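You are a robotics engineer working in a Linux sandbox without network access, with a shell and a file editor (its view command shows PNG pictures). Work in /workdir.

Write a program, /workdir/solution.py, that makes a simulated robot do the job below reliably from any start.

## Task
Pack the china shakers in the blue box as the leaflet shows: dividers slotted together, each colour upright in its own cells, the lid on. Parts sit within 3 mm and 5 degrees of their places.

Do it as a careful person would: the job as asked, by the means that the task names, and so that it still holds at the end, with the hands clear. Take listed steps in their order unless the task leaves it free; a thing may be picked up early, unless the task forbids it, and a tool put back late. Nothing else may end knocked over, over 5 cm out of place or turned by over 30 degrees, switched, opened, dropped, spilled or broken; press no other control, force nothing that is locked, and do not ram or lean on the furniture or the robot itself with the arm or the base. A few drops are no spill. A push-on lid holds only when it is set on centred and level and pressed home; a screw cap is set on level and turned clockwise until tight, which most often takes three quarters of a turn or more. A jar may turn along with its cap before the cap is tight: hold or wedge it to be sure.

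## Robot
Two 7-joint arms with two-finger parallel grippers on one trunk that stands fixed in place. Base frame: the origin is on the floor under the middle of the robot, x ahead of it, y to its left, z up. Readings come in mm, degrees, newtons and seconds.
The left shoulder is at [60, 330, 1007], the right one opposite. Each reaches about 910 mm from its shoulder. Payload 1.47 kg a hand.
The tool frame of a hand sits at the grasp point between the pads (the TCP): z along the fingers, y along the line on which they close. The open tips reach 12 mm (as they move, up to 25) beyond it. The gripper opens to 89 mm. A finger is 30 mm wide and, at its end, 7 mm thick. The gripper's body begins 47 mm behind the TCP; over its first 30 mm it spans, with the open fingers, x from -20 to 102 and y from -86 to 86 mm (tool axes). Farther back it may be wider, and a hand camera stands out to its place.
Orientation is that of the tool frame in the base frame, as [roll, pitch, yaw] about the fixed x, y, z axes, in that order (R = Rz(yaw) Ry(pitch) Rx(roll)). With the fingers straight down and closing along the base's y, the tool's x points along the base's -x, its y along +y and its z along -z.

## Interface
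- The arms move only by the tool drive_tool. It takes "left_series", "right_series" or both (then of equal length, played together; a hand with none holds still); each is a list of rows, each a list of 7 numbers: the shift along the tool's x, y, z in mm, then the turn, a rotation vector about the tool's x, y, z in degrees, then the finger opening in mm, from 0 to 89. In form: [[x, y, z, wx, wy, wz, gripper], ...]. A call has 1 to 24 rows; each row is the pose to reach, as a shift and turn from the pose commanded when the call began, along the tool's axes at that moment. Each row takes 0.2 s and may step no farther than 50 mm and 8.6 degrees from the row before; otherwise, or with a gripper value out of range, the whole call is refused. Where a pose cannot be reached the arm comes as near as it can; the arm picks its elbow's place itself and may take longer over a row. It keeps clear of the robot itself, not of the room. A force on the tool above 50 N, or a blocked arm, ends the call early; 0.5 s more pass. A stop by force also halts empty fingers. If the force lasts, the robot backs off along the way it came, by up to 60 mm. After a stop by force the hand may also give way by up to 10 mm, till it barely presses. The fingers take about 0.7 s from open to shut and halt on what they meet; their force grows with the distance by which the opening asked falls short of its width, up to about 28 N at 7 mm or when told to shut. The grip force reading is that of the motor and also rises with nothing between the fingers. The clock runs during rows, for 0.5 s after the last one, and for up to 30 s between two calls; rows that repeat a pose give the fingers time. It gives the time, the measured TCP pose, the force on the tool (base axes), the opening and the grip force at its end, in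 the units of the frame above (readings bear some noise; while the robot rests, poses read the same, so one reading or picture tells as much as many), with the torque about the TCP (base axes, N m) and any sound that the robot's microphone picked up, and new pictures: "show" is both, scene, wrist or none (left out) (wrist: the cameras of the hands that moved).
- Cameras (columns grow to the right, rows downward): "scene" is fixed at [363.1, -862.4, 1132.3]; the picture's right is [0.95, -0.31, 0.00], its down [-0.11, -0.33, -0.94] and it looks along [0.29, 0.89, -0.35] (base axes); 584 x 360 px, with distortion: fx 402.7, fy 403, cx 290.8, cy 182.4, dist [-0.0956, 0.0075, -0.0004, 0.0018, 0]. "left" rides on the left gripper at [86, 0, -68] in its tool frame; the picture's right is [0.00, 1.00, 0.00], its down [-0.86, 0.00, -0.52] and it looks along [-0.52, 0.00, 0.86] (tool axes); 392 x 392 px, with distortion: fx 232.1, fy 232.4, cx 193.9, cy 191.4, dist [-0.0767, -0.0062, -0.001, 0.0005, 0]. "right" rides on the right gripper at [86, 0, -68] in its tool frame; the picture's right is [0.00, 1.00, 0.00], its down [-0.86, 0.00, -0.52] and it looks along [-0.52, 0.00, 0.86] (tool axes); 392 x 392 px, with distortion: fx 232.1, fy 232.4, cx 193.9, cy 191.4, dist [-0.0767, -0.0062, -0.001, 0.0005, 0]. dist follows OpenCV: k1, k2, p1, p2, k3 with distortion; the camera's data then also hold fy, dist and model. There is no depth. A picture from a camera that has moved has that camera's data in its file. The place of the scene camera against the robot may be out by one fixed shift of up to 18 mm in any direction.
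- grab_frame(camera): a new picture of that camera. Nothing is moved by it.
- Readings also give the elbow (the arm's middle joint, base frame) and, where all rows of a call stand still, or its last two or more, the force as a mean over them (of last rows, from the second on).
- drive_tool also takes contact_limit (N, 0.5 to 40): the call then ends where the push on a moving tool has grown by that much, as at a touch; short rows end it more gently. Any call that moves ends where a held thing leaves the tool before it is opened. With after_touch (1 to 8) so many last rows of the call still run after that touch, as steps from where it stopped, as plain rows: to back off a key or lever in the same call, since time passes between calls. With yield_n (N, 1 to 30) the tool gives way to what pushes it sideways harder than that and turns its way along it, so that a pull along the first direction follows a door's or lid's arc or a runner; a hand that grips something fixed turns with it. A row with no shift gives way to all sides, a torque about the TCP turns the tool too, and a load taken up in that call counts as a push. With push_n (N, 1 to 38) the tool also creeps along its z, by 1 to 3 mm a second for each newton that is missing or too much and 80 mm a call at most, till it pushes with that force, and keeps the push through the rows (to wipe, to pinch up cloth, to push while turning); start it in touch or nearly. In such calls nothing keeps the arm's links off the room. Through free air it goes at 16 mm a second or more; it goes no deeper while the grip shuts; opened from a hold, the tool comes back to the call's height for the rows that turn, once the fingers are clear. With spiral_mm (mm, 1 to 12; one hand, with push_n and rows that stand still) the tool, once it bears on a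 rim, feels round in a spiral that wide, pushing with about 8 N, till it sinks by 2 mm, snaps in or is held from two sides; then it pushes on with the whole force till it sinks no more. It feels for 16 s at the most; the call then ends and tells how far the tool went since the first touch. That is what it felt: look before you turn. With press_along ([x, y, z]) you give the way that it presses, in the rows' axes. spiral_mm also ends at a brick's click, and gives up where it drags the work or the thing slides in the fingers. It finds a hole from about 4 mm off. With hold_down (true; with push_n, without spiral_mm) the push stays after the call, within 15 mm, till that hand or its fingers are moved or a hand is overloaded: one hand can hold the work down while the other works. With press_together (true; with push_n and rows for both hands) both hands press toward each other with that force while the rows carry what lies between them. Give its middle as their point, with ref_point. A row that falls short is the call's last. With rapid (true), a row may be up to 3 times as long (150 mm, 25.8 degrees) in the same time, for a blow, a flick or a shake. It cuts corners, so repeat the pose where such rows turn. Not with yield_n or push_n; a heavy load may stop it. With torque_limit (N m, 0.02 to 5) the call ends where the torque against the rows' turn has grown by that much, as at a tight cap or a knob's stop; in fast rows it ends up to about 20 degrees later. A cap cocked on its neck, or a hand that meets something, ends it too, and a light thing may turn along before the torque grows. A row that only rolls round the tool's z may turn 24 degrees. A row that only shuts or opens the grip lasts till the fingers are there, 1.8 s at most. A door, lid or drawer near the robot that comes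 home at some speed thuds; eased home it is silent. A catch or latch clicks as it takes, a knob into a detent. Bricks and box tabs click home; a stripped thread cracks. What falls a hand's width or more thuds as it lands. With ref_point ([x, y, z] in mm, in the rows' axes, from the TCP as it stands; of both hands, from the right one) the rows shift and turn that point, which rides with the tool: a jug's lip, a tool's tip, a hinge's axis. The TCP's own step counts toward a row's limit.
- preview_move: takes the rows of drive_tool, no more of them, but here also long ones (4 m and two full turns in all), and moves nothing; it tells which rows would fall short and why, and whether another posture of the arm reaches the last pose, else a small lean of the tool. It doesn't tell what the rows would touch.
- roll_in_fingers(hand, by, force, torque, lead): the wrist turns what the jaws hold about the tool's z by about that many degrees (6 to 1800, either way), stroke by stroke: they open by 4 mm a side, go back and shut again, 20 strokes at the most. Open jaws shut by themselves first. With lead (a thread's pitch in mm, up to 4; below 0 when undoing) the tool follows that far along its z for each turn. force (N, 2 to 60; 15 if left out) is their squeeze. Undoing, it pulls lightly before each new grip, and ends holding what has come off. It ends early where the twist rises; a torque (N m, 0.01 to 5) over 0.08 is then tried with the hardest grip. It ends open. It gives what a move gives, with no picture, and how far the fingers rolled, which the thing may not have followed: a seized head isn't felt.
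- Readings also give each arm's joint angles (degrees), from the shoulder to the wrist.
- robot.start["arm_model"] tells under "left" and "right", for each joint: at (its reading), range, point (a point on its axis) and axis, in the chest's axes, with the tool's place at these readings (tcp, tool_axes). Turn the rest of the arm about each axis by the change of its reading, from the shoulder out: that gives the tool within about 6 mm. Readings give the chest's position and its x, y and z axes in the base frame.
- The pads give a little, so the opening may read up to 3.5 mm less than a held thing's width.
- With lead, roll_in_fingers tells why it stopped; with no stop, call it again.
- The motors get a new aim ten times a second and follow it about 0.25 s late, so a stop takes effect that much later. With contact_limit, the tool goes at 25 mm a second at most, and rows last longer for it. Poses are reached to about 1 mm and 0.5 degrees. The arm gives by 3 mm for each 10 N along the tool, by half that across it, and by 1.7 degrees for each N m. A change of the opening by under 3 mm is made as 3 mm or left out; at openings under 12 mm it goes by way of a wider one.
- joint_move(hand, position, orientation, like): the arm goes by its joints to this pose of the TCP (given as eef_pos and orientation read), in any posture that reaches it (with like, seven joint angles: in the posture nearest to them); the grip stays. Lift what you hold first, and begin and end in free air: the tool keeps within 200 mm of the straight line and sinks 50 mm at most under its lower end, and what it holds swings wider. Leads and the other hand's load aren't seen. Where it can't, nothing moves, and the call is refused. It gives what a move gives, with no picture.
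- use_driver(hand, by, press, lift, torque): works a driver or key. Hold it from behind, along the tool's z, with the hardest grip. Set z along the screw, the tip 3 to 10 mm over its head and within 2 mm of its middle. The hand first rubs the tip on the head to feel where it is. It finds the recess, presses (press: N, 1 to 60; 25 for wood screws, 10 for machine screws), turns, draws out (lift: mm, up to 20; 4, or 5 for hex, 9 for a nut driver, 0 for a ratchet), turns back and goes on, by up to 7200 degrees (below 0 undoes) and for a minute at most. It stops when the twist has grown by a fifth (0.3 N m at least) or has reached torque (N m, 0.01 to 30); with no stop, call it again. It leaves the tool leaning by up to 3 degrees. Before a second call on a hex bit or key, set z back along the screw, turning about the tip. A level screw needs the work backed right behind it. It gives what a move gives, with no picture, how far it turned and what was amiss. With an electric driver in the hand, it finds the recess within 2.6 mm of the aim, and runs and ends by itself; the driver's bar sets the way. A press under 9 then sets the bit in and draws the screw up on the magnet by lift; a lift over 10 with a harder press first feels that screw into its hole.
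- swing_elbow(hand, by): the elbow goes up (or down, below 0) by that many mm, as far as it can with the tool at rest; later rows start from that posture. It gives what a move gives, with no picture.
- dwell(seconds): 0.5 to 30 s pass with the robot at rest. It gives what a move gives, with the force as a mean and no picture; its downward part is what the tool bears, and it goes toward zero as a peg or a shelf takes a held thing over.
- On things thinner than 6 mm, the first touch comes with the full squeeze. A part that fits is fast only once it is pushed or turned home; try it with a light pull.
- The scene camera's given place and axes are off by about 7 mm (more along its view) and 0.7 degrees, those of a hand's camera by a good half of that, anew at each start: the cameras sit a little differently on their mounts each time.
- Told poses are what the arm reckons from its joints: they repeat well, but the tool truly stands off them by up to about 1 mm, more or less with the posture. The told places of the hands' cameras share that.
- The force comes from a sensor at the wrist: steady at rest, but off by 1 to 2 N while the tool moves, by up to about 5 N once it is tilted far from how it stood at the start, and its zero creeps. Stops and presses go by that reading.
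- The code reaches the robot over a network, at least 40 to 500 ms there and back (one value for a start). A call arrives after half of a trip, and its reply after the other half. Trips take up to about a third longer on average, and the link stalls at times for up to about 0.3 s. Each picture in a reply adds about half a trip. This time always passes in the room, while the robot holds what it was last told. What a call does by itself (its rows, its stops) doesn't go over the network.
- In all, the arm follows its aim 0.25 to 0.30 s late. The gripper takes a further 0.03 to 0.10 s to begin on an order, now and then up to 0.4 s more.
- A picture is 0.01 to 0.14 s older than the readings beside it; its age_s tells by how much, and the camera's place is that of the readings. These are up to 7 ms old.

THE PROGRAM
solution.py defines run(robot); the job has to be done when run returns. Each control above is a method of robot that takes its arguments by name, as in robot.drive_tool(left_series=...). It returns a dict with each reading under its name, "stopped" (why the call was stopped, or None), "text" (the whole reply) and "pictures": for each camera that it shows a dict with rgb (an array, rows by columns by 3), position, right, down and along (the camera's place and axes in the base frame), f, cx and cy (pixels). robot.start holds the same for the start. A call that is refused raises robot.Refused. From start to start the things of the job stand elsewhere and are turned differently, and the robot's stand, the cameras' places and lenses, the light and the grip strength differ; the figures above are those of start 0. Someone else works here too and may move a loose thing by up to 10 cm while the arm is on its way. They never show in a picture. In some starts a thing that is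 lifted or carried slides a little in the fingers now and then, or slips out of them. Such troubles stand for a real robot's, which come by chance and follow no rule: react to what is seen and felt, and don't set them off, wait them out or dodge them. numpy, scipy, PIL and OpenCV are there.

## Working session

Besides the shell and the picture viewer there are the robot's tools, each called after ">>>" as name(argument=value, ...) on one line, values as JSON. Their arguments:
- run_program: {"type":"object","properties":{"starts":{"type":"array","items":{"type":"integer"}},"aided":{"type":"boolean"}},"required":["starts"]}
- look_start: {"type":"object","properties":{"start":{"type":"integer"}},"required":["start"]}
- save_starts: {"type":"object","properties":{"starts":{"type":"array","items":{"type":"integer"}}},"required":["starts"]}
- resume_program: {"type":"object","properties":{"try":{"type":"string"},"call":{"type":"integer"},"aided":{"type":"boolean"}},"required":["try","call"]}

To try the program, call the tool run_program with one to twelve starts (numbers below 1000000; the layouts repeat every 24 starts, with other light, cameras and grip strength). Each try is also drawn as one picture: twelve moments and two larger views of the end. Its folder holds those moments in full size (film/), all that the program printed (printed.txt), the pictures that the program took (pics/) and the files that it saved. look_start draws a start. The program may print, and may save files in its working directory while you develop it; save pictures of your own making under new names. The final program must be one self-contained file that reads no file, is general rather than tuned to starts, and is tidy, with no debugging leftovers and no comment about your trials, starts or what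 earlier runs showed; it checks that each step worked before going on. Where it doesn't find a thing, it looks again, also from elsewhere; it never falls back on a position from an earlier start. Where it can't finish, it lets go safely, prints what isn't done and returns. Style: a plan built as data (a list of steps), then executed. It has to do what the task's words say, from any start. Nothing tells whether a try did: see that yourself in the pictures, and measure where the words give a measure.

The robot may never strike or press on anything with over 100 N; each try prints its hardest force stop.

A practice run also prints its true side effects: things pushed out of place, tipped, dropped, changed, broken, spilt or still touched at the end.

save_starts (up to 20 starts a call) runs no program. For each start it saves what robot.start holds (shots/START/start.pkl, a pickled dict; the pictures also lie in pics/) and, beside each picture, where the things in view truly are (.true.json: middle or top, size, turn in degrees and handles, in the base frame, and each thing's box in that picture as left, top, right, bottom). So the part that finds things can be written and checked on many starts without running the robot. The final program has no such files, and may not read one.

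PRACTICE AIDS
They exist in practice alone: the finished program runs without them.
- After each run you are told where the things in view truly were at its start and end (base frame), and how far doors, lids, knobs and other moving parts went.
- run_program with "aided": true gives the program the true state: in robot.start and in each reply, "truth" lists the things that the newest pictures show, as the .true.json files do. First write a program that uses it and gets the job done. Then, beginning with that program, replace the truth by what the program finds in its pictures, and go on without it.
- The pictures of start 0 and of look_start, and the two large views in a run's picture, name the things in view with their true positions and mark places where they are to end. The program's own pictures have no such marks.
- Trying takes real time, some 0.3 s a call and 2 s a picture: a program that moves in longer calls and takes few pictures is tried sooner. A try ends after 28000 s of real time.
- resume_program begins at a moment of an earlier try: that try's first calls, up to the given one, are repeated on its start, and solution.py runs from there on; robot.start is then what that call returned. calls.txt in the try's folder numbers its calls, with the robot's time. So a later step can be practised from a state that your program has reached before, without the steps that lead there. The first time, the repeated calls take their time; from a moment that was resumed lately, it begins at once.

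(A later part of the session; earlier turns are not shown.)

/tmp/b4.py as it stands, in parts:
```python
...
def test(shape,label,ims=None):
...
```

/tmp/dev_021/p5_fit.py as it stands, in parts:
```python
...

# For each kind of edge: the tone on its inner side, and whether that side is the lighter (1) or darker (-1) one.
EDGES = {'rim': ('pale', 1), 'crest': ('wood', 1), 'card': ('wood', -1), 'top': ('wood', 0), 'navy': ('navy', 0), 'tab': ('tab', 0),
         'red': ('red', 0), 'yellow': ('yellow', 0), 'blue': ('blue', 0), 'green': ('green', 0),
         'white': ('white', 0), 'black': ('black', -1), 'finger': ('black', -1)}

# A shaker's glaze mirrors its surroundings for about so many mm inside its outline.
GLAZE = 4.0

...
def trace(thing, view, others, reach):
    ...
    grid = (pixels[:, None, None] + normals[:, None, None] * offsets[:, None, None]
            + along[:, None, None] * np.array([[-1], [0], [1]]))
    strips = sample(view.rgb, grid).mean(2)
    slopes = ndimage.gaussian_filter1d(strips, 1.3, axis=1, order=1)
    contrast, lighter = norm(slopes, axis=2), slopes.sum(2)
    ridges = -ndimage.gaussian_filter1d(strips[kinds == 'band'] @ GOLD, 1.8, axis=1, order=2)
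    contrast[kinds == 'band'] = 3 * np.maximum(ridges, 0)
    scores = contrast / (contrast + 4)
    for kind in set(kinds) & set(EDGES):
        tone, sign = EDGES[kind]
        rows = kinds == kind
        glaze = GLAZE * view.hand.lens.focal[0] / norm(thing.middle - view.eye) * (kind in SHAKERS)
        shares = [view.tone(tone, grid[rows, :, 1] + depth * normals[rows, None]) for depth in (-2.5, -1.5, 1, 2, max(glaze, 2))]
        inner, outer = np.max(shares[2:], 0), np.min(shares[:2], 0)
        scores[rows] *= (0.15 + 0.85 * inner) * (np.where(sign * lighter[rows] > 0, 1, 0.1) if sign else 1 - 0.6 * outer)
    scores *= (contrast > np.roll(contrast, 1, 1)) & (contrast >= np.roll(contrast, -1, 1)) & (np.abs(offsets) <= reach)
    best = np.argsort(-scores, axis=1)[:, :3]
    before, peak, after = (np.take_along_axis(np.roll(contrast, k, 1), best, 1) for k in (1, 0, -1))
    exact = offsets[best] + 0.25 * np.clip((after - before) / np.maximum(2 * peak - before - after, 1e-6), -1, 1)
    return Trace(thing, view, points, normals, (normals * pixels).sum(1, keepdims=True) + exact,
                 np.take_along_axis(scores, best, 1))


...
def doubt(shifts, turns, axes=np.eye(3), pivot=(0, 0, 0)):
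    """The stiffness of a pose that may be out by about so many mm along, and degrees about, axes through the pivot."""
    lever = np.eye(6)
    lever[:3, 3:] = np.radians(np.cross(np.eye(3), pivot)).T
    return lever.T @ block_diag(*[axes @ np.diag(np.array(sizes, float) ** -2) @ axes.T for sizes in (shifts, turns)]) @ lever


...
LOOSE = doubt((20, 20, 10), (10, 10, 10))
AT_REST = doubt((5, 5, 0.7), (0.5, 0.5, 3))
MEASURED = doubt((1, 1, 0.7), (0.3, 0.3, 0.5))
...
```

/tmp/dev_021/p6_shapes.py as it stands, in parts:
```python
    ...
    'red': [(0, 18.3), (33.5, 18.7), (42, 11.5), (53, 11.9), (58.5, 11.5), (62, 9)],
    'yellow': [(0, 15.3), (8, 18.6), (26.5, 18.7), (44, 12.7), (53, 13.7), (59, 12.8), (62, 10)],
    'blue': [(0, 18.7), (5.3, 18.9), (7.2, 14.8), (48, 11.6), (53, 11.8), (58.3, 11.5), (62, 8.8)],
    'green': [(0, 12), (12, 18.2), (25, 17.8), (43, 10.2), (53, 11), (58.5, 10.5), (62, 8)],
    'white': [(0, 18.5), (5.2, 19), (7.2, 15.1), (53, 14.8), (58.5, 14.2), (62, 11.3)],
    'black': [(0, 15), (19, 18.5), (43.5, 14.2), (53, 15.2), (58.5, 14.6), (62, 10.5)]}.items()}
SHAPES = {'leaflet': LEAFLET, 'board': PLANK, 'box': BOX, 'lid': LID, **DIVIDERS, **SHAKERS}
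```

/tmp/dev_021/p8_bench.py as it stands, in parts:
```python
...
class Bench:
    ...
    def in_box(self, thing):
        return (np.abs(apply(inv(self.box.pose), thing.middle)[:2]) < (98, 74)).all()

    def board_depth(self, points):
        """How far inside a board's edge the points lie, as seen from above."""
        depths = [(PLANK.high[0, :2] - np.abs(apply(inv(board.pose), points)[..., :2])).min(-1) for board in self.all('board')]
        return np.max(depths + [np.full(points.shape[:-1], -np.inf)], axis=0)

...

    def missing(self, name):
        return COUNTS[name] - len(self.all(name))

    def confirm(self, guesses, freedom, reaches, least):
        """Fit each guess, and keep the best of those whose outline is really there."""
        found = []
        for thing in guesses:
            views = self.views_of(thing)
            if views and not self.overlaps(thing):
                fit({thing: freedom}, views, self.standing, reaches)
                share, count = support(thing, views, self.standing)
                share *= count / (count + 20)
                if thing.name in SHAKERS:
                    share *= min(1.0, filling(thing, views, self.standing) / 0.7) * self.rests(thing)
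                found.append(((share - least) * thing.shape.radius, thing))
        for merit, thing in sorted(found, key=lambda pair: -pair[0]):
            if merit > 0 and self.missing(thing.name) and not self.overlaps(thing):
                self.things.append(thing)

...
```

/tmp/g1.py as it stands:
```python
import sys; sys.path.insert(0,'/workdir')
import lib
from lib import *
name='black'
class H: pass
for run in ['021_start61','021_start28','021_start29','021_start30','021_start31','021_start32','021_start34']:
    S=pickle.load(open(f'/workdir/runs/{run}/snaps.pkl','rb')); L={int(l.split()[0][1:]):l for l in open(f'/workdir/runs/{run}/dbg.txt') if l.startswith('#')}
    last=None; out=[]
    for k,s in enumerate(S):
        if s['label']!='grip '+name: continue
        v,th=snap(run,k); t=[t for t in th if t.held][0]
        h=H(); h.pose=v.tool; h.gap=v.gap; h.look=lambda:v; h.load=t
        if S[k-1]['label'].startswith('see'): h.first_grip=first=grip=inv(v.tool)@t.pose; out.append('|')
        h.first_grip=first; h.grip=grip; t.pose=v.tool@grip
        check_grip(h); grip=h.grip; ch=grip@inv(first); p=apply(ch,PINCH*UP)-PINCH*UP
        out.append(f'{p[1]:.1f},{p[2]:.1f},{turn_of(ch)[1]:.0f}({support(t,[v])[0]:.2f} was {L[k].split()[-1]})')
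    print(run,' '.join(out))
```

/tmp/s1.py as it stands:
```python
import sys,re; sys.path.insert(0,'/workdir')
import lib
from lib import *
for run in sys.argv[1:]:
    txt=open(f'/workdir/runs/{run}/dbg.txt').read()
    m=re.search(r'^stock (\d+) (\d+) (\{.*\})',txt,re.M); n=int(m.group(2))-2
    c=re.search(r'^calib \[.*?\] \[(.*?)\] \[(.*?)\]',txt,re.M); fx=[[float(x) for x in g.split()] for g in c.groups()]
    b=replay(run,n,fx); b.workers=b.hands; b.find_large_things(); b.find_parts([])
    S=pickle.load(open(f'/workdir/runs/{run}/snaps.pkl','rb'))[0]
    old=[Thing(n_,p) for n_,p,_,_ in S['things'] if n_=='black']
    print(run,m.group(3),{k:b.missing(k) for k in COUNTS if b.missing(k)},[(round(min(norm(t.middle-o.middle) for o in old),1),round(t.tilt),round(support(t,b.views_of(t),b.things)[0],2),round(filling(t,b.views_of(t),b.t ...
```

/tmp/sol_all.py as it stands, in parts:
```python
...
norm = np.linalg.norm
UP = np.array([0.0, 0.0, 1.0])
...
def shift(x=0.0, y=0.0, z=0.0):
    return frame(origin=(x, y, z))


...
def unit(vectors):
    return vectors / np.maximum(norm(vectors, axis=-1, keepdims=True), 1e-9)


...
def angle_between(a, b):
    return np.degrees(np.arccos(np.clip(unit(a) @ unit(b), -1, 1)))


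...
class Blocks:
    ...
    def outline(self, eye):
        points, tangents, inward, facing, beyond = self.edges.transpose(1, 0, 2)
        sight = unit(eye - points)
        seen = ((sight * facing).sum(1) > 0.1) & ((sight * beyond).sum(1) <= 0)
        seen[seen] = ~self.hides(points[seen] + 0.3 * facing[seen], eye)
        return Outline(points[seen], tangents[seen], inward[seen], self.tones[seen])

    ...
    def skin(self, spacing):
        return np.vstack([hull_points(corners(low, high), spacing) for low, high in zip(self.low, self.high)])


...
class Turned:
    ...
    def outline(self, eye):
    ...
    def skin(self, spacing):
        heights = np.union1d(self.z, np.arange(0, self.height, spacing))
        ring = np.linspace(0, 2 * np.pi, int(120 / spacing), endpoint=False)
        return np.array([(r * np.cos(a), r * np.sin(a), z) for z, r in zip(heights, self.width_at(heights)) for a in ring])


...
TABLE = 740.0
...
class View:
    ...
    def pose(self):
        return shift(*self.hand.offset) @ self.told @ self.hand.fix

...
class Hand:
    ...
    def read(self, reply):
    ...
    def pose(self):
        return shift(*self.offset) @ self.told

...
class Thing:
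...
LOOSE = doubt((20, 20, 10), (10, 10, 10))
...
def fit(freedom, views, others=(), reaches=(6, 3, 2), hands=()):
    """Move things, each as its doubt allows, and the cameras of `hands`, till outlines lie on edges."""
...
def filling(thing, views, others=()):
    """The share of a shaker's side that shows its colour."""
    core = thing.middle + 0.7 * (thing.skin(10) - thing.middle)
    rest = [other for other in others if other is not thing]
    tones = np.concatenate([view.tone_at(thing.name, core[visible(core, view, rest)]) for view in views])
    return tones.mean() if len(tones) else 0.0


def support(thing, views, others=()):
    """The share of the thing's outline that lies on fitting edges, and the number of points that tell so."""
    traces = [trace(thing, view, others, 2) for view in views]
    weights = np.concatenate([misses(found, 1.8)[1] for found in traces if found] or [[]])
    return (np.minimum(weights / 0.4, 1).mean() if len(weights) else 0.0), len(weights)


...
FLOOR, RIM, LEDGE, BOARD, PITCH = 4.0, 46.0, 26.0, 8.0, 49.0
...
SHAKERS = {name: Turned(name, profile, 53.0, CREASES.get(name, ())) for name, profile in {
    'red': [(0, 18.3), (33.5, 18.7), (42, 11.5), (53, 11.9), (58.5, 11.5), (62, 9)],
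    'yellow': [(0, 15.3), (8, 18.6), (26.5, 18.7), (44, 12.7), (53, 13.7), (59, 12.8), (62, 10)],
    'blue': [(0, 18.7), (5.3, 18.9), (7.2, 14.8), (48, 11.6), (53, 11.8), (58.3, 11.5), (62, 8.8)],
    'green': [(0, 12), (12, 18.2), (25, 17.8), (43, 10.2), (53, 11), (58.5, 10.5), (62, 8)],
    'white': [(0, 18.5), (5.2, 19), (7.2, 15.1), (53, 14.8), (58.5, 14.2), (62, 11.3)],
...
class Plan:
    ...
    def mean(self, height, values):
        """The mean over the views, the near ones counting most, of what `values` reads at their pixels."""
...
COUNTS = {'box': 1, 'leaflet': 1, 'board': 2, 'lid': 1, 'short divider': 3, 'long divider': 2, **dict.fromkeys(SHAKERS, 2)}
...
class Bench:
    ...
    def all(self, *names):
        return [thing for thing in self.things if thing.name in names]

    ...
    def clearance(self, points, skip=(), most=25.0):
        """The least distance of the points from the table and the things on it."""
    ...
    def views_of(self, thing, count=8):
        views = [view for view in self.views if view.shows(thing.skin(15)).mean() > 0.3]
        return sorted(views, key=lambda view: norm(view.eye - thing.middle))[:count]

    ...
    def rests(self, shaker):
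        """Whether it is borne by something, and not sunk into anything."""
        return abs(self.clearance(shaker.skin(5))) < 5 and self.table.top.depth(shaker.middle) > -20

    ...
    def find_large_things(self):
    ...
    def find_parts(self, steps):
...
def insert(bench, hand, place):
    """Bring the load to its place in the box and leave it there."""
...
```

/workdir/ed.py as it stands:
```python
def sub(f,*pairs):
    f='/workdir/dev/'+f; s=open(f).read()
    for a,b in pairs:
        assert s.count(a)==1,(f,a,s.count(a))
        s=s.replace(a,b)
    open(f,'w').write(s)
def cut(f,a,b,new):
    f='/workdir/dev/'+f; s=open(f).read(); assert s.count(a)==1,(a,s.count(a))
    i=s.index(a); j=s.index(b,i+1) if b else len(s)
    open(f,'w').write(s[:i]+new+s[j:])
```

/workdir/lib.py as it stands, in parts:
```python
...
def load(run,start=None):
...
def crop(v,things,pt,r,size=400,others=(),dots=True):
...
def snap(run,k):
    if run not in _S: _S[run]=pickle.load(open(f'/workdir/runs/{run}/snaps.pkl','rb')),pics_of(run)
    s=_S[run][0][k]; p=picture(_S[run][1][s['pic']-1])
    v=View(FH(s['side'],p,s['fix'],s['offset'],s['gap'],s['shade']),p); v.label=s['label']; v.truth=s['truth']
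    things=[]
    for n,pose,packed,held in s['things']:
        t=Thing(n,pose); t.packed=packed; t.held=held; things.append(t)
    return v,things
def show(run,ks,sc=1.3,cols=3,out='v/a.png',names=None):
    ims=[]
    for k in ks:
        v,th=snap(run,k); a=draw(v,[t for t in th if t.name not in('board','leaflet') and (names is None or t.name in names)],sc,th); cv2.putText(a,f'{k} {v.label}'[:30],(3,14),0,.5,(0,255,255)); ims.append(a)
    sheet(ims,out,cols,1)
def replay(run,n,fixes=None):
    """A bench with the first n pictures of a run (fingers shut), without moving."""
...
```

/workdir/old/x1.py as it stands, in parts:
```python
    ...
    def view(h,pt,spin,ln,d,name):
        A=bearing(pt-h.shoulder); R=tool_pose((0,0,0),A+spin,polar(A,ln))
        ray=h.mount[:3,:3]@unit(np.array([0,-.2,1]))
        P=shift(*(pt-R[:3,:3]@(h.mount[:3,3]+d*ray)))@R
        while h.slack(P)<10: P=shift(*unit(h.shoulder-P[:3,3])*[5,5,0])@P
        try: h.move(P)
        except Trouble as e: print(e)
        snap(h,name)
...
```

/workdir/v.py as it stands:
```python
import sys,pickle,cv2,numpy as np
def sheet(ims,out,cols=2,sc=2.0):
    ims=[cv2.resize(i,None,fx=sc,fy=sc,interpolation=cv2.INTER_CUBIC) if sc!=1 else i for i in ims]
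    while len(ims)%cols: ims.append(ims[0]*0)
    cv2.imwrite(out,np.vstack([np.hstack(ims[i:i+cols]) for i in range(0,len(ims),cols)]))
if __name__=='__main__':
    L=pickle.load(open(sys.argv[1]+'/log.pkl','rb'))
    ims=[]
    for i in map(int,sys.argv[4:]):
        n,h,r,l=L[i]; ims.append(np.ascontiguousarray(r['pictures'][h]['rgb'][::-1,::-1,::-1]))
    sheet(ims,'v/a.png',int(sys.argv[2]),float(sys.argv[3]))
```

```bash
cd /workdir; export OMP_NUM_THREADS=1 OPENBLAS_NUM_THREADS=1; python3 - <<'E'
from ed import *
sub('p6_shapes.py',("[(0, 15), (19, 18.5), (43.5, 14.2), (53, 15.2), (58.5, 14.6), (62, 10.5)]","[(0, 16.2), (19, 19.4), (43.5, 15.2), (53, 15.7), (58.5, 15.2), (62, 12.4)]"),
 ("(58.5, 14.2), (62, 11.3)","(58.5, 14.2), (62, 12)"),("(58.3, 11.5), (62, 8.8)","(58.3, 11.5), (62, 9)"),("(59, 12.8), (62, 10)","(59, 12.8), (62, 10.4)"))
sub('p5_fit.py',("'black': ('black', -1)","'black': ('black', 0)"))
E
python3 /tmp/g1.py; (python3 /tmp/s1.py 021_start61 021_start28 021_start29 021_start30 021_start31 021_start32 021_start34 > /tmp/s1a.txt 2>&1 & python3 /tmp/s1.py 020_start24 020_start26 020_start27 020_start35 020_start60 020_start62 020_start68 >/tmp/s1b.txt 2>&1; wait); cat /tmp/s1a.txt /tmp/s1b.txt | sed 's/np.float[0-9]*//g'
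```

```text
021_start61 | -0.0,0.6,0(0.72 was 0.76) 0.2,0.8,0(0.86 was 0.6) 0.1,0.5,0(0.78 was 0.66) | -0.1,0.0,0(0.72 was 0.7) -0.1,0.3,0(0.82 was 0.73) 0.1,0.4,0(0.83 was 0.71) 0.1,0.4,0(0.83 was 0.74) | 0.2,0.1,0(0.63 was 0.64) 0.4,1.2,-0(0.65 was 0.62) 0.4,-0.5,0(0.71 was 0.56) 0.6,-0.1,-0(0.75 was 0.56) | 0.2,0.1,0(0.70 was 0.6) 0.2,-0.3,-0(0.71 was 0.61) 0.4,-0.4,-0(0.80 was 0.64) 0.3,-0.3,-0(0.79 was 0.64) 0.4,-0.3,-0(0.78 was 0.68) | 0.2,0.5,0(0.73 was 0.55) 0.2,0.2,-0(0.69 was 0.59) 0.2,0.4,-0(0.77 was 0.56) | 0.3,-0.8,-0(0.63 was 0.52) | 0.1,0.1,-0(0.70 was 0.43) -0.0,0.2,-0(0.72 was 0.61) 0.0,-0.1,-0(0.77 was 0.56)
021_start28 | -0.1,0.3,-0(0.68 was 0.65) -0.0,0.9,0(0.80 was 0.62) -0.0,0.5,0(0.82 was 0.56) | -0.0,-0.0,-0(0.72 was 0.61) 0.0,0.1,0(0.74 was 0.5) 0.0,0.1,0(0.69 was 0.55) 0.1,0.0,0(0.75 was 0.52) 0.0,0.1,0(0.68 was 0.54) | -0.1,0.3,0(0.71 was 0.52) 0.1,0.1,0(0.69 was 0.63) -0.2,-0.2,0(0.70 was 0.65) -0.2,-0.2,0(0.70 was 0.64) -0.2,-0.2,0(0.70 was 0.62) -0.2,-0.1,0(0.70 was 0.66)
021_start29 | -0.3,0.6,0(0.65 was 0.63) -0.1,1.0,0(0.77 was 0.58) -0.1,1.1,0(0.74 was 0.57) | 0.0,0.6,0(0.70 was 0.54) -0.1,0.5,0(0.58 was 0.48) -0.0,0.8,0(0.61 was 0.53) -0.1,0.8,0(0.63 was 0.52) | 0.2,1.1,5(0.61 was 0.56) -0.0,1.1,5(0.62 was 0.62) 0.1,0.9,5(0.56 was 0.55) | 0.1,1.4,0(0.52 was 0.54) -0.0,1.2,0(0.57 was 0.59) -0.2,0.9,0(0.60 was 0.57)
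021_start30 | -0.1,0.9,0(0.80 was 0.64) -0.2,0.9,0(0.80 was 0.64) | 0.1,0.3,0(0.68 was 0.48) -0.2,0.3,-0(0.69 was 0.67) | -0.1,0.7,0(0.78 was 0.79) -0.1,0.7,0(0.83 was 0.71) -0.1,0.6,0(0.73 was 0.68) | 0.2,0.2,0(0.75 was 0.55) -0.1,0.3,-0(0.73 was 0.66) 0.2,0.2,0(0.72 was 0.62) | -0.1,0.8,0(0.75 was 0.75) -0.3,0.8,0(0.90 was 0.68) -0.1,0.9,0(0.87 was 0.79) | 0.0,-0.0,0(0.69 was 0.6) | -0.2,-0.0,0(0.54 was 0.45) -0.1,0.1,0(0.71 was 0.66) -0.1,0.2,0(0.67 was 0.62)
021_start31 | 0.1,-1.9,0(0.72 was 0.52) 0.0,-1.8,0(0.66 was 0.52) | -0.3,0.9,0(0.58 was 0.67) -0.4,1.1,0(0.73 was 0.64) -0.3,1.2,0(0.73 was 0.64) | -0.5,-0.8,0(0.67 was 0.55) -0.4,-0.5,0(0.77 was 0.53) -0.4,-0.7,0(0.65 was 0.53)
021_start32 | 0.3,1.1,-0(0.72 was 0.91) 0.1,1.2,-0(0.91 was 0.96) | -0.1,0.5,-0(0.55 was 0.43) 0.1,-0.4,-0(0.67 was 0.58) | 0.0,-0.6,0(0.64 was 0.63) -0.1,-0.5,0(0.76 was 0.55) -0.1,-0.5,0(0.74 was 0.51) | 0.0,0.9,0(0.73 was 0.73) -0.1,0.8,0(0.83 was 0.78) -0.4,0.9,0(0.76 was 0.79)
021_start34 | 0.2,0.4,0(0.65 was 0.66) 0.1,0.3,0(0.75 was 0.5) 0.1,0.4,0(0.67 was 0.54) 0.1,0.4,0(0.67 was 0.53) | 0.1,0.2,0(0.74 was 0.68) -0.0,0.1,0(0.81 was 0.68) -0.0,0.2,0(0.78 was 0.62)
021_start61 {} {} [((0.6), 0, (0.91), (0.85)), ((0.3), 0, (0.86), (0.87))]
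021_start28 {} {} [((0.4), 0, (0.83), (0.81)), ((0.7), 0, (0.83), (0.88))]
021_start29 {} {} [((0.1), 0, (0.81), (0.88)), ((0.7), 0, (0.77), (0.85))]
021_start30 {} {'black': 1} [((1.0), 0, (0.84), (0.88))]
021_start31 {} {} [((0.8), 0, (0.8), (0.89)), ((0.8), 0, (0.73), (0.73))]
021_start32 {} {} [((0.5), 0, (0.87), (0.89)), ((0.8), 97, (0.86), (0.98))]
021_start34 {} {} [((0.5), 0, (0.87), (0.86)), ((0.2), 0, (0.76), (0.82))]
020_start24 {} {'black': 1} [((0.3), 0, (0.79), (0.85))]
020_start26 {} {} [((1.5), 0, (0.84), (0.87)), ((1.0), 0, (0.83), (0.83))]
020_start27 {} {} [((0.5), 0, (0.84), (0.79)), ((1.1), 95, (0.78), (0.83))]
020_start35 {} {} [((0.2), 96, (0.83), (0.85)), ((0.6), 0, (0.81), (0.74))]
020_start60 {} {} [((0.2), 0, (0.89), (0.76)), ((0.7), 96, (0.8), (0.77))]
020_start62 {} {} [((0.7), 0, (0.84), (0.71)), ((1.0), 96, (0.85), (0.9))]
020_start68 {} {} [((0.3), 0, (0.87), (0.89)), ((0.4), 0, (0.83), (0.77))]
```

```bash
cd /workdir; export OMP_NUM_THREADS=1 OPENBLAS_NUM_THREADS=1; cat > /tmp/s2.py <<'E'
import sys,re; sys.path.insert(0,'/workdir')
import lib
from lib import *
ims=[]
for run in sys.argv[1:]:
    txt=open(f'/workdir/runs/{run}/dbg.txt').read()
    m=re.search(r'^stock (\d+) (\d+) (\{.*\})',txt,re.M); n=int(m.group(2))-2
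    c=re.search(r'^calib \[.*?\] \[(.*?)\] \[(.*?)\]',txt,re.M); fx=[[float(x) for x in g.split()] for g in c.groups()]
    b=replay(run,n,fx); b.workers=b.hands; b.find_large_things()
    S=pickle.load(open(f'/workdir/runs/{run}/snaps.pkl','rb'))[0]
    old=[Thing(n_,p) for n_,p,_,_ in S['things'] if n_=='black']; o=max(old,key=lambda t:t.tilt)
    orig=b.confirm
    def conf(guesses,*a):
        gs=[g for g in guesses if g.name=='black' and norm(g.middle-o.middle)<40]; pre=[(g.middle-o.middle,angle_between(g.pose[:3,2],o.pose[:3,2])) for g in gs]
        orig(guesses,*a)
        for g,p in zip(gs,pre):
            vs=b.views_of(g); print(p,'->',g.middle-o.middle,round(angle_between(g.pose[:3,2],o.pose[:3,2])),support(g,vs,b.standing),filling(g,vs,b.standing),b.rests(g), [round(b.clearance(g.skin(5)),1)])
    b.confirm=conf; b.find_parts([])
    vs=b.views_of(o); fit({o:LOOSE},vs,b.standing,(3,2)); print('old',o.middle,o.tilt,support(o,vs,b.standing),b.clearance(o.skin(5)))
    ims+=[crop(v,[o],o.middle,55,360,b.standing) for v in vs[:4]]
sheet(ims,'v/a.png',4,1)
E
python3 /tmp/s2.py 021_start30 020_start24 | sed 's/np.float[0-9]*//g; s/array//g'
```

```text
(([16.73, 15.37, 12.29]), (94.01406298924496)) -> [12.95 14.45 10.29] 98 ((0.42687869970752024), 729) 0.7329954 True [(-3.4)]
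(([ 8.73,  3.37, -0.43]), (165.7329920874817)) -> [7.86 4.4  1.23] 158 ((0.473208180374213), 717) 0.7884891 True [(0.5)]
(([ 8.73,  3.37, -0.43]), (8.956135604385853)) -> [ 5.04 -2.13 -6.1 ] 0 ((0.6183229495122841), 549) 0.8042331 False [(-5.9)]
(([ 8.73,  3.37, -0.43]), (11.079992622048778)) -> [ 5.2  -2.2  -6.16] 1 ((0.6173189707652477), 551) 0.7897273 False [(-5.7)]
old [ 561.89 -433.73  757.86] 97.62098610141317 ((0.6233845154385735), 549) -0.7802483901173218
(([ 8.13, 16.81, 11.08]), (96.83162254097445)) -> [ 4.4  16.35 16.85] 99 ((0.4356488137768045), 564) 0.668396 False [(5.1)]
(([ 8.13,  4.81, -1.64]), (3.0794611668287466)) -> [ 1.94 -3.8  -8.78] 2 ((0.612175079202024), 439) 0.882836 False [(-8.2)]
(([ 8.13,  4.81, -1.64]), (167.91040688287788)) -> [ 6.99  6.54 -2.58] 167 ((0.45826360485075224), 612) 0.9031284 True [(-2.4)]
old [ 581.64 -439.45  758.91] 97.23965740501691 ((0.6291364933892207), 440) 0.48738929889486826
```

View /workdir/v/a.png

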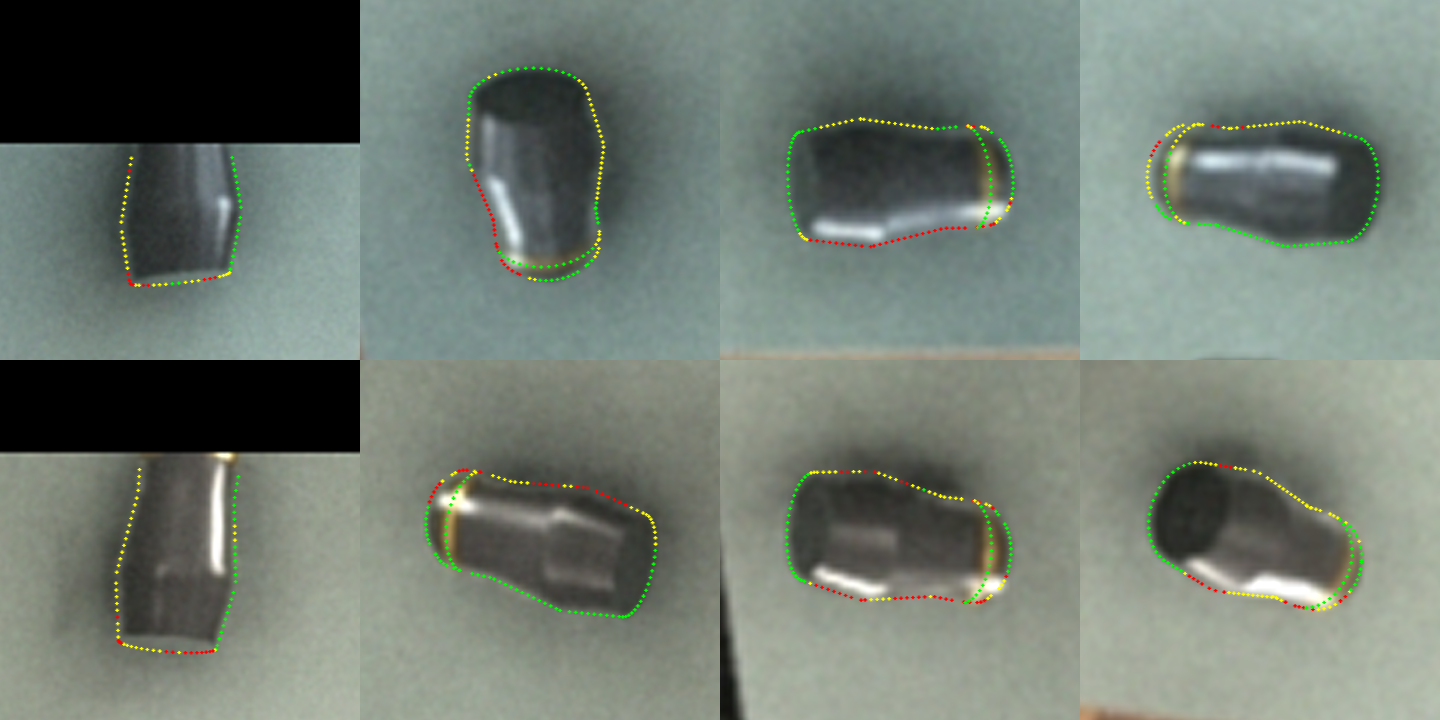

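```bash
cd /workdir; export OMP_NUM_THREADS=1 OPENBLAS_NUM_THREADS=1; python3 - <<'E'
from ed import *
sub('p5_fit.py',("AT_REST = doubt(","LYING = doubt((10, 10, 0.2), (10, 10, 10))\nAT_REST = doubt("))
sub('p8_bench.py',("""                fit({thing: freedom}, views, self.standing, reaches)
                share, count""","""                fit({thing: freedom}, views, self.standing, reaches)
                if thing.name in SHAKERS:
                    self.settle(thing, views)
                share, count"""),
("""    def missing(self, name):""",'''    def settle(self, shaker, views):
        """Pictures tell distances poorly: bring a fallen shaker along the line of sight to the table, and fit it there."""
        points = shaker.skin(5)
        height = (points[:, 2] - BOARD * (self.board_depth(points) > 3)).min() - TABLE
        if views and shaker.tilt > 7 and abs(height) < 12 and not self.in_box(shaker):
            sight = np.mean([unit(view.eye - shaker.middle) for view in views], axis=0)
            shaker.pose = shift(*-height * sight / sight[2]) @ shaker.pose
            fit({shaker: LYING}, views, self.standing, (3, 2))

    def missing(self, name):'''),
("""        if thing.name in SHAKERS:
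            axis = UP""","""        if thing.name in SHAKERS:
            self.settle(thing, views)
            axis = UP"""))
E
sed -i "s/for t in b.all('black')\],flush/for t in b.all('black')],[(t.name,round(t.tilt),round(min(norm(t.middle-Thing(n_,p).middle) for n_,p,_,_ in S['things'] if n_==t.name),1)) for t in b.all(*SHAKERS) if t.tilt>7 and t.name!='black'],flush/" /tmp/s1.py
(python3 /tmp/s1.py 021_start61 021_start28 021_start29 021_start30 021_start31 021_start32 021_start34 > /tmp/s1a.txt 2>&1 & python3 /tmp/s1.py 020_start24 020_start26 020_start27 020_start35 020_start60 020_start62 020_start68 >/tmp/s1b.txt 2>&1; wait); cat /tmp/s1a.txt /tmp/s1b.txt | sed 's/np.float[0-9]*//g; s/[()]//g'
```

```text
021_start61 {} {} [0.6, 0, 0.91, 0.85, 0.3, 0, 0.86, 0.87] []
021_start28 {} {} [0.4, 0, 0.83, 0.81, 0.7, 0, 0.83, 0.88] []
021_start29 {} {} [0.1, 0, 0.81, 0.88, 0.7, 0, 0.77, 0.85] []
021_start30 {} {} [1.0, 0, 0.84, 0.88, 3.2, 91, 0.55, 0.68] ['blue', 18, 1.1]
021_start31 {} {} [0.8, 0, 0.8, 0.89, 0.8, 0, 0.73, 0.73] []
021_start32 {} {} [0.5, 0, 0.87, 0.89, 1.0, 97, 0.86, 0.98] []
021_start34 {} {} [0.5, 0, 0.87, 0.86, 0.2, 0, 0.76, 0.82] ['white', 15, 1.8, 'red', 17, 0.1]
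020_start24 {} {} [0.3, 0, 0.79, 0.85, 1.1, 97, 0.62, 0.77] ['red', 90, 0.5]
020_start26 {} {} [1.5, 0, 0.84, 0.87, 1.0, 0, 0.83, 0.83] ['blue', 17, 0.1]
020_start27 {} {} [0.5, 0, 0.84, 0.79, 0.6, 96, 0.76, 0.81] ['blue', 15, 0.5]
020_start35 {} {} [0.2, 95, 0.83, 0.86, 0.6, 0, 0.81, 0.74] ['white', 94, 0.6, 'green', 104, 0.7, 'red', 90, 0.8]
020_start60 {} {} [0.2, 0, 0.89, 0.76, 3.3, 97, 0.81, 0.78] ['white', 95, 0.3, 'blue', 16, 0.5, 'blue', 97, 0.3, 'green', 104, 0.2]
020_start62 {} {} [0.7, 0, 0.84, 0.71, 1.4, 96, 0.85, 0.91] ['blue', 98, 0.4, 'green', 104, 0.7]
020_start68 {} {} [0.3, 0, 0.87, 0.89, 0.4, 0, 0.83, 0.77] ['blue', 97, 1.9, 'green', 66, 1.7, 'red', 90, 0.6]
```

```bash
cd /workdir; export OMP_NUM_THREADS=1 OPENBLAS_NUM_THREADS=1; cp /tmp/b4.py /tmp/b6.py; echo "test(SHAKERS[name],'now')" >> /tmp/b6.py; python3 /tmp/b6.py black
cat > /tmp/s3.py <<'E'
import sys,re; sys.path.insert(0,'/workdir')
import lib
from lib import *
for run in sys.argv[1:]:
    txt=open(f'/workdir/runs/{run}/dbg.txt').read()
    m=re.search(r'^stock (\d+) (\d+) (\{.*\})',txt,re.M); n=int(m.group(2))-2
    c=re.search(r'^calib \[.*?\] \[(.*?)\] \[(.*?)\]',txt,re.M); fx=[[float(x) for x in g.split()] for g in c.groups()]
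    b=replay(run,n,fx); b.workers=b.hands; b.find_large_things()
    orig=b.confirm; out=[]
    def conf(guesses,*a):
        gs=[g for g in guesses if g.name=='black']; before=list(b.standing)
        orig(guesses,*a)
        for g in gs:
            vs=b.views_of(g)
            if vs:
                s,c=support(g,vs,before); s*=c/(c+20)*min(1,filling(g,vs,before)/.7)
                out.append((round(float(s),2),'T' if g in b.things else 'flip' if any(norm(g.middle-t.middle)<25 for t in b.all('black')) else 'other' if any(norm(g.middle-t.middle)<30 for t in b.all(*SHAKERS)) else 'FALSE'))
    b.confirm=conf; b.find_parts([])
    print(run,{k:b.missing(k) for k in COUNTS if b.missing(k)},[s for s,k in out if k=='T'],{kk:max([s for s,k in out if k==kk] or [0]) for kk in ('other','FALSE')},flush=True)
E
R1="021_start61 021_start30 021_start31 021_start32 021_start34"; R2="020_start24 020_start27 020_start35 020_start60 020_start62"
(python3 /tmp/s3.py $R1 > /tmp/s1a.txt 2>&1 & python3 /tmp/s3.py $R2 >/tmp/s1b.txt 2>&1; wait); cat /tmp/s1a.txt /tmp/s1b.txt
cp dev/p5_fit.py /tmp/p5_keep.py; python3 - <<'E'
from ed import *
sub('p5_fit.py',("np.min(shares[:2], 0)","np.min(shares[:2], 0) * (kind != 'black')"))
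E
python3 /tmp/b6.py black; (python3 /tmp/s3.py $R1 > /tmp/s1a.txt 2>&1 & python3 /tmp/s3.py $R2 >/tmp/s1b.txt 2>&1; wait); cat /tmp/s1a.txt /tmp/s1b.txt
```

```text
now [0.56 0.81 0.76 0.7  1.24 5.21 1.55 0.59 0.68 0.85 0.43 0.14 0.39 0.84] 0.8202078533004536
021_start61 {} [0.86, 0.87] {'other': 0, 'FALSE': 0.4}
021_start30 {} [0.8, 0.55] {'other': 0, 'FALSE': 0.45}
021_start31 {} [0.78, 0.74] {'other': 0, 'FALSE': 0.49}
021_start32 {} [0.82, 0.83] {'other': 0, 'FALSE': 0.48}
021_start34 {} [0.75, 0.85] {'other': 0, 'FALSE': 0.4}
020_start24 {} [0.57, 0.79] {'other': 0, 'FALSE': 0.45}
020_start27 {} [0.74, 0.84] {'other': 0, 'FALSE': 0.46}
020_start35 {} [0.8, 0.79] {'other': 0, 'FALSE': 0.49}
020_start60 {} [0.77, 0.87] {'other': 0, 'FALSE': 0.46}
020_start62 {} [0.83, 0.83] {'other': 0, 'FALSE': 0.42}
now [0.64 0.81 0.61 0.62 0.98 5.37 1.37 0.5  0.57 0.83 0.36 0.11 0.45 0.75] 0.9033257163372262
021_start61 {} [0.89, 0.89] {'other': 0, 'FALSE': 0.52}
021_start30 {} [0.83, 0.62] {'other': 0, 'FALSE': 0.57}
021_start31 {} [0.8, 0.77] {'other': 0, 'FALSE': 0.55}
021_start32 {} [0.88, 0.87] {'other': 0, 'FALSE': 0.58}
021_start34 {} [0.79, 0.87] {'other': 0, 'FALSE': 0.49}
020_start24 {} [0.64, 0.84] {'other': 0, 'FALSE': 0.54}
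020_start27 {} [0.82, 0.87] {'other': 0, 'FALSE': 0.52}
020_start35 {} [0.84, 0.84] {'other': 0, 'FALSE': 0.53}
020_start60 {} [0.79, 0.89] {'other': 0.51, 'FALSE': 0.53}
020_start62 {} [0.88, 0.86] {'other': 0, 'FALSE': 0.49}
```

```bash
cd /workdir; export OMP_NUM_THREADS=1 OPENBLAS_NUM_THREADS=1; cp /tmp/p5_keep.py dev/p5_fit.py; python3 - <<'E'
from ed import *
sub('p5_fit.py',("""    for kind in set(kinds) & set(EDGES):
        tone, sign = EDGES[kind]
""","""    distance = norm(thing.middle - view.eye)
    edges = FAR_EDGES if distance > 300 else EDGES
    for kind in set(kinds) & set(edges):
        tone, sign = edges[kind]
"""),("/ norm(thing.middle - view.eye) * (kind","/ distance * (kind"),
("""# A shaker's glaze mirrors""","""# From afar the sheen round a black shaker does not show.
FAR_EDGES = {**EDGES, 'black': ('black', -1)}

# A shaker's glaze mirrors"""))
E
R1="021_start61 021_start30 021_start31 021_start32 021_start34"; R2="020_start24 020_start27 020_start35 020_start60 020_start62"
(python3 /tmp/s3.py $R1 > /tmp/s1a.txt 2>&1 & python3 /tmp/s3.py $R2 >/tmp/s1b.txt 2>&1; wait); cat /tmp/s1a.txt /tmp/s1b.txt; python3 /tmp/s1.py 021_start30 020_start24 020_start60| sed 's/np.float[0-9]*//g; s/[()]//g'
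```

```text
021_start61 {} [0.87, 0.88] {'other': 0, 'FALSE': 0.45}
021_start30 {} [0.81, 0.51] {'other': 0, 'FALSE': 0.49}
021_start31 {} [0.8, 0.76] {'other': 0, 'FALSE': 0.46}
021_start32 {} [0.87, 0.87] {'other': 0, 'FALSE': 0.49}
021_start34 {} [0.77, 0.87] {'other': 0, 'FALSE': 0.41}
020_start24 {} [0.56, 0.81] {'other': 0.4, 'FALSE': 0.49}
020_start27 {} [0.79, 0.85] {'other': 0, 'FALSE': 0.46}
020_start35 {} [0.84, 0.83] {'other': 0, 'FALSE': 0.48}
020_start60 {} [0.76, 0.88] {'other': 0.49, 'FALSE': 0.47}
020_start62 {} [0.86, 0.84] {'other': 0, 'FALSE': 0.43}
021_start30 {} {} [0.8, 0, 0.84, 0.88, 7.4, 87, 0.52, 0.79] ['blue', 18, 1.1]
020_start24 {} {} [0.3, 0, 0.82, 0.85, 6.4, 85, 0.58, 0.91] ['red', 90, 0.5]
020_start60 {} {} [0.4, 0, 0.9, 0.76, 3.3, 97, 0.8, 0.78] ['white', 95, 0.3, 'blue', 16, 0.5, 'blue', 97, 0.3, 'green', 104, 0.2]
```

```bash
cd /workdir; export OMP_NUM_THREADS=1 OPENBLAS_NUM_THREADS=1; cp /tmp/p5_keep.py dev/p5_fit.py; python3 - <<'E'
from ed import *
sub('p5_fit.py',("""    for kind in set(kinds) & set(EDGES):
        tone, sign = EDGES[kind]
        rows = kinds == kind
        glaze = GLAZE * view.hand.lens.focal[0] / norm(thing.middle - view.eye) * (kind in SHAKERS)
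""","""    scale = view.hand.lens.focal[0] / norm(thing.middle - view.eye)
    for kind in set(kinds) & set(EDGES):
        tone, sign, unlike = EDGES[kind]
        rows = kinds == kind
        glaze = GLAZE * scale * (kind in SHAKERS)
"""),("np.where(sign * lighter[rows] > 0, 1, 0.1)","np.where(sign * lighter[rows] > 0, 1, unlike)"),
("    exact = offsets[best] + ","    sheen = SHEEN * scale * (kinds == 'black')[:, None] * (np.take_along_axis(lighter, best, 1) < 0)\n    exact = offsets[best] - sheen + "),
("""# A shaker's glaze mirrors its surroundings for about so many mm inside its outline.
GLAZE = 4.0""","""# A shaker's glaze mirrors its surroundings for about so many mm inside its outline; a black one is light for so many.
GLAZE, SHEEN = 4.0, 1.1"""))
cut('p5_fit.py',"# For each kind of edge","# A shaker's glaze","""# For each kind of edge: the tone on its inner side, whether that side is as a rule the lighter (1) or the darker (-1)
# one, and how much the edge counts where it is not.
EDGES = {'rim': ('pale', 1, 0.1), 'crest': ('wood', 1, 0.1), 'card': ('wood', -1, 0.1), 'top': ('wood', 0, 0),
         'finger': ('black', -1, 0.1), 'black': ('black', -1, 0.4),
         **{tone: (tone, 0, 0) for tone in ('navy', 'tab', 'red', 'yellow', 'blue', 'green', 'white')}}

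""")
E
sed -n 1,25p dev/p5_fit.py; cp /tmp/b4.py /tmp/b7.py; cat >> /tmp/b7.py <<'E'
for sh in (0.7,1.1,1.5):
  for u in (0.25,0.4,0.7):
    lib.SHEEN=sh; lib.EDGES['black']=('black',-1,u); test(SHAKERS[name],f'{sh} {u}')
E
python3 /tmp/b7.py black
```

```text
# --------------------------------------------------------------------------
# Fitting shapes to pictures
# --------------------------------------------------------------------------

# For each kind of edge: the tone on its inner side, whether that side is as a rule the lighter (1) or the darker (-1)
# one, and how much the edge counts where it is not.
EDGES = {'rim': ('pale', 1, 0.1), 'crest': ('wood', 1, 0.1), 'card': ('wood', -1, 0.1), 'top': ('wood', 0, 0),
         'finger': ('black', -1, 0.1), 'black': ('black', -1, 0.4),
         **{tone: (tone, 0, 0) for tone in ('navy', 'tab', 'red', 'yellow', 'blue', 'green', 'white')}}

# A shaker's glaze mirrors its surroundings for about so many mm inside its outline; a black one is light for so many.
GLAZE, SHEEN = 4.0, 1.1

# What its gold band has more and less of than the glaze: red, green and blue.
GOLD = np.array([1.0, 0.4, -1.4])

Trace = namedtuple('Trace', 'thing view points normals places scores')


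class Thing:
    def __init__(self, name, pose, shape=None):
        self.name, self.shape, self.pose = name, shape or SHAPES[name], pose
        self.packed = None
0.7 0.25 [0.52 1.51 1.79 0.76 0.6  5.16 2.05 0.78 1.38 0.86 0.38 1.34 0.44 1.41] 0.6733211004254118
0.7 0.4 [0.53 1.43 1.94 0.71 0.48 5.24 1.42 0.66 0.73 1.59 0.43 0.09 0.2  0.99] 0.7493458483393535
0.7 0.7 [0.61 0.95 0.69 0.72 0.94 5.31 1.49 0.61 0.87 0.87 0.38 0.08 0.39 0.26] 0.8830466417804771
1.1 0.25 [0.44 0.58 1.07 0.7  0.41 5.11 2.01 0.73 0.76 0.74 0.68 1.06 0.17 1.32] 0.6830922846103157
1.1 0.4 [0.5  0.6  0.95 0.62 0.39 5.17 1.9  0.62 0.7  1.19 0.4  0.55 0.19 0.96] 0.7622598114975351
1.1 0.7 [0.58 0.68 0.79 0.62 0.83 5.3  1.4  0.59 0.78 0.89 0.38 0.14 0.31 0.82] 0.8812538930873982
1.5 0.25 [0.33 0.64 0.82 0.57 0.57 5.14 1.85 1.15 0.98 0.36 0.6  0.51 0.32 0.96] 0.6667477327163611
1.5 0.4 [0.44 0.67 0.81 0.57 0.77 5.17 1.41 0.71 0.63 0.87 0.54 0.45 0.31 0.37] 0.7567213240660052
1.5 0.7 [0.51 0.72 0.75 0.6  1.18 5.3  1.44 0.61 0.66 0.98 0.38 0.37 0.33 0.69] 0.8724403429640079
```

```bash
cd /workdir; export OMP_NUM_THREADS=1 OPENBLAS_NUM_THREADS=1; sed -i 's/GLAZE, SHEEN = 4.0, 1.1/GLAZE, SHEEN = 4.0, 1.4/' dev/p5_fit.py
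R1="021_start61 021_start30 021_start31 021_start32 021_start34"; R2="020_start24 020_start27 020_start35 020_start60 020_start62"
(python3 /tmp/s3.py $R1 > /tmp/s1a.txt 2>&1 & python3 /tmp/s3.py $R2 >/tmp/s1b.txt 2>&1; wait); cat /tmp/s1a.txt /tmp/s1b.txt; python3 /tmp/s1.py 021_start30 020_start24 020_start60| sed 's/np.float[0-9]*//g; s/[()]//g'; python3 /tmp/g1.py | sed 's/ was [0-9.]*//g'
```

```text
021_start61 {} [0.9, 0.89] {'other': 0, 'FALSE': 0.52}
021_start30 {} [0.88, 0.57] {'other': 0, 'FALSE': 0.52}
021_start31 {} [0.85, 0.85] {'other': 0, 'FALSE': 0.5}
021_start32 {} [0.91, 0.9] {'other': 0, 'FALSE': 0.5}
021_start34 {} [0.81, 0.91] {'other': 0, 'FALSE': 0.43}
020_start24 {} [0.73, 0.87] {'other': 0.4, 'FALSE': 0.53}
020_start27 {} [0.85, 0.9] {'other': 0, 'FALSE': 0.47}
020_start35 {} [0.88, 0.86] {'other': 0, 'FALSE': 0.51}
020_start60 {} [0.78, 0.91] {'other': 0.49, 'FALSE': 0.49}
020_start62 {} [0.9, 0.9] {'other': 0, 'FALSE': 0.45}
021_start30 {} {} [0.9, 0, 0.92, 0.88, 3.3, 91, 0.58, 0.68] ['blue', 18, 1.1]
020_start24 {} {} [0.5, 0, 0.9, 0.85, 1.7, 96, 0.74, 0.78] ['red', 90, 0.5]
020_start60 {} {} [0.3, 0, 0.93, 0.75, 2.3, 94, 0.83, 0.79] ['white', 95, 0.3, 'blue', 16, 0.5, 'blue', 97, 0.3, 'green', 104, 0.2]
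021_start61 | 0.0,0.1,0(0.86) 0.0,0.2,0(0.79) -0.0,0.3,0(0.83) | -0.2,-0.2,0(0.66) -0.1,-0.7,0(0.79) 0.0,-0.5,0(0.88) 0.0,-0.6,0(0.87) | 0.2,-0.2,0(0.60) 0.2,-0.4,0(0.54) 0.4,-0.4,0(0.68) 0.5,-0.3,0(0.67) | 0.2,0.0,0(0.62) 0.4,-0.4,-0(0.63) 0.4,-0.4,-0(0.67) 0.4,-0.3,-0(0.70) 0.4,-0.2,-0(0.66) | 0.2,0.0,0(0.69) 0.0,0.3,-0(0.67) 0.1,0.4,-0(0.72) | 0.3,-0.8,0(0.62) | 0.1,0.1,-0(0.59) 0.1,-0.1,-0(0.63) 0.0,-0.1,-0(0.70)
021_start28 | -0.1,0.2,0(0.76) -0.1,0.3,0(0.83) -0.1,0.5,0(0.78) | -0.0,-0.3,0(0.68) -0.0,0.1,0(0.73) -0.0,0.1,0(0.75) -0.0,0.1,0(0.74) -0.0,0.1,0(0.75) | -0.1,0.0,-0(0.65) -0.1,-0.0,0(0.67) -0.1,0.1,0(0.81) -0.1,0.1,0(0.80) -0.1,0.1,0(0.80) -0.1,0.1,0(0.82)
021_start29 | -0.0,0.1,0(0.71) -0.1,0.2,0(0.80) -0.0,0.3,0(0.78) | 0.0,0.1,0(0.66) 0.0,0.3,0(0.61) -0.0,0.8,0(0.65) -0.0,0.8,0(0.65) | -0.1,0.0,0(0.47) -0.1,0.1,0(0.56) -0.3,-0.1,0(0.58) | 0.1,0.1,0(0.58) 0.1,0.0,0(0.48) 0.5,0.7,-0(0.74)
021_start30 | 0.0,0.5,-0(0.57) 0.1,0.6,-0(0.57) | 0.1,0.3,0(0.62) 0.2,-0.4,-0(0.72) | 0.0,0.1,0(0.81) -0.1,0.0,0(0.79) -0.1,0.1,0(0.78) | 0.1,-0.0,0(0.68) 0.1,-0.2,0(0.74) 0.2,-0.2,0(0.77) | -0.1,0.1,0(0.83) -0.1,-0.0,0(0.76) -0.1,0.1,0(0.88) | 0.1,0.1,0(0.64) | -0.2,-0.1,0(0.59) -0.1,-0.3,0(0.67) -0.2,-0.2,0(0.70)
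021_start31 | 0.1,-2.1,0(0.68) 0.1,-2.4,0(0.59) | -0.1,-0.0,0(0.71) -0.1,0.0,0(0.75) -0.1,-0.0,0(0.74) | -0.3,-1.0,0(0.61) -0.3,-0.9,0(0.68) -0.2,-0.7,0(0.67)
021_start32 | 0.2,2.3,0(0.70) 0.2,-0.7,-0(0.78) | -0.1,0.6,0(0.52) -0.2,0.9,-5(0.75) | -0.0,-0.6,0(0.64) -0.0,-0.6,0(0.76) -0.0,-0.6,0(0.77) | -0.1,0.1,-0(0.78) -0.1,0.2,0(0.81) -0.1,0.3,0(0.89)
021_start34 | 0.1,-0.0,0(0.77) 0.2,0.3,0(0.72) 0.1,0.3,0(0.76) 0.1,0.3,0(0.74) | 0.1,-0.2,0(0.76) 0.1,-0.1,0(0.81) -0.0,-0.1,0(0.84)
```

```bash
cd /workdir; export OMP_NUM_THREADS=1 OPENBLAS_NUM_THREADS=1; sed -i "s|s\*=c/(c+20)\*min(1,filling(g,vs,before)/.7)|s*=c/(c+20)*min(1,filling(g,vs,before)/.7); keep=b.things; b.things=list(before); s*=b.rests(g)*(not b.overlaps(g)); b.things=keep|" /tmp/s3.py
R1="021_start61 021_start30 021_start31 021_start32 021_start34"; R2="020_start24 020_start27 020_start35 020_start60 020_start62"
(python3 /tmp/s3.py $R1 > /tmp/s1a.txt 2>&1 & python3 /tmp/s3.py $R2 >/tmp/s1b.txt 2>&1; wait); cat /tmp/s1a.txt /tmp/s1b.txt
```

```text
021_start61 {} [0.9, 0.89] {'other': 0, 'FALSE': 0.0}
021_start30 {} [0.88, 0.57] {'other': 0, 'FALSE': 0.0}
021_start31 {} [0.85, 0.85] {'other': 0, 'FALSE': 0.0}
021_start32 {} [0.91, 0.9] {'other': 0, 'FALSE': 0.45}
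021_start34 {} [0.81, 0.91] {'other': 0, 'FALSE': 0.43}
020_start24 {} [0.73, 0.87] {'other': 0.0, 'FALSE': 0.32}
020_start27 {} [0.85, 0.9] {'other': 0, 'FALSE': 0.45}
020_start35 {} [0.88, 0.86] {'other': 0, 'FALSE': 0.47}
020_start60 {} [0.78, 0.91] {'other': 0.0, 'FALSE': 0.44}
020_start62 {} [0.9, 0.9] {'other': 0, 'FALSE': 0.0}
```

```bash
cd /workdir; grep -h "slipped from" runs/*/dbg.txt | sort | uniq -c; for f in runs/*/dbg.txt; do awk '/^clasp/{c=$3" "$4} /^SLIP/{print FILENAME, c, $0}' $f; done | cut -c1-160 | sed 's/runs.//; s/.dbg.txt//'; grep -h "left the tool\|leaves the tool\|held thing" runs/*/dbg.txt | cut -c1-140 | sed 's/row [0-9]*//' | sort | uniq -c; grep -h "^clasp" runs/*/dbg.txt | awk '{print $3}' | sort | uniq -c
```

```text
018_start62 blue [581.5 SLIP stopped in row 5 (right hand): the held thing left the tool; the commanded pose is now the measured one 0.0
018_start65 lid [775.5 SLIP None 14.1
018_start66 blue [660. SLIP stopped in row 5 (right hand): the held thing left the tool; the commanded pose is now the measured one 0.0
019_start33 blue [571.9 SLIP None 23.7
021_start61 black [550.8 SLIP None 30.1
      2 SLIP stopped in  (right hand): the held thing left the tool; the commanded pose is now the measured one 0.0
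      6 TROUBLE the left hand did not arrive (stopped in  (left hand): the held thing left the tool; the commanded pose is now the measured one
     16 TROUBLE the right hand did not arrive (stopped in  (right hand): the held thing left the tool; the commanded pose is now the measured o
      1 Traceback (most recent call last): File "solution.py", line 2093, in run _run(_Robot(robot)) ~~~~^^^^^^^^^^^^^^^ File "solution.py", line 21
    109 black
    225 blue
     24 box
     95 green
     26 lid
     81 long
     79 red
    104 short
     65 white
     57 yellow
```

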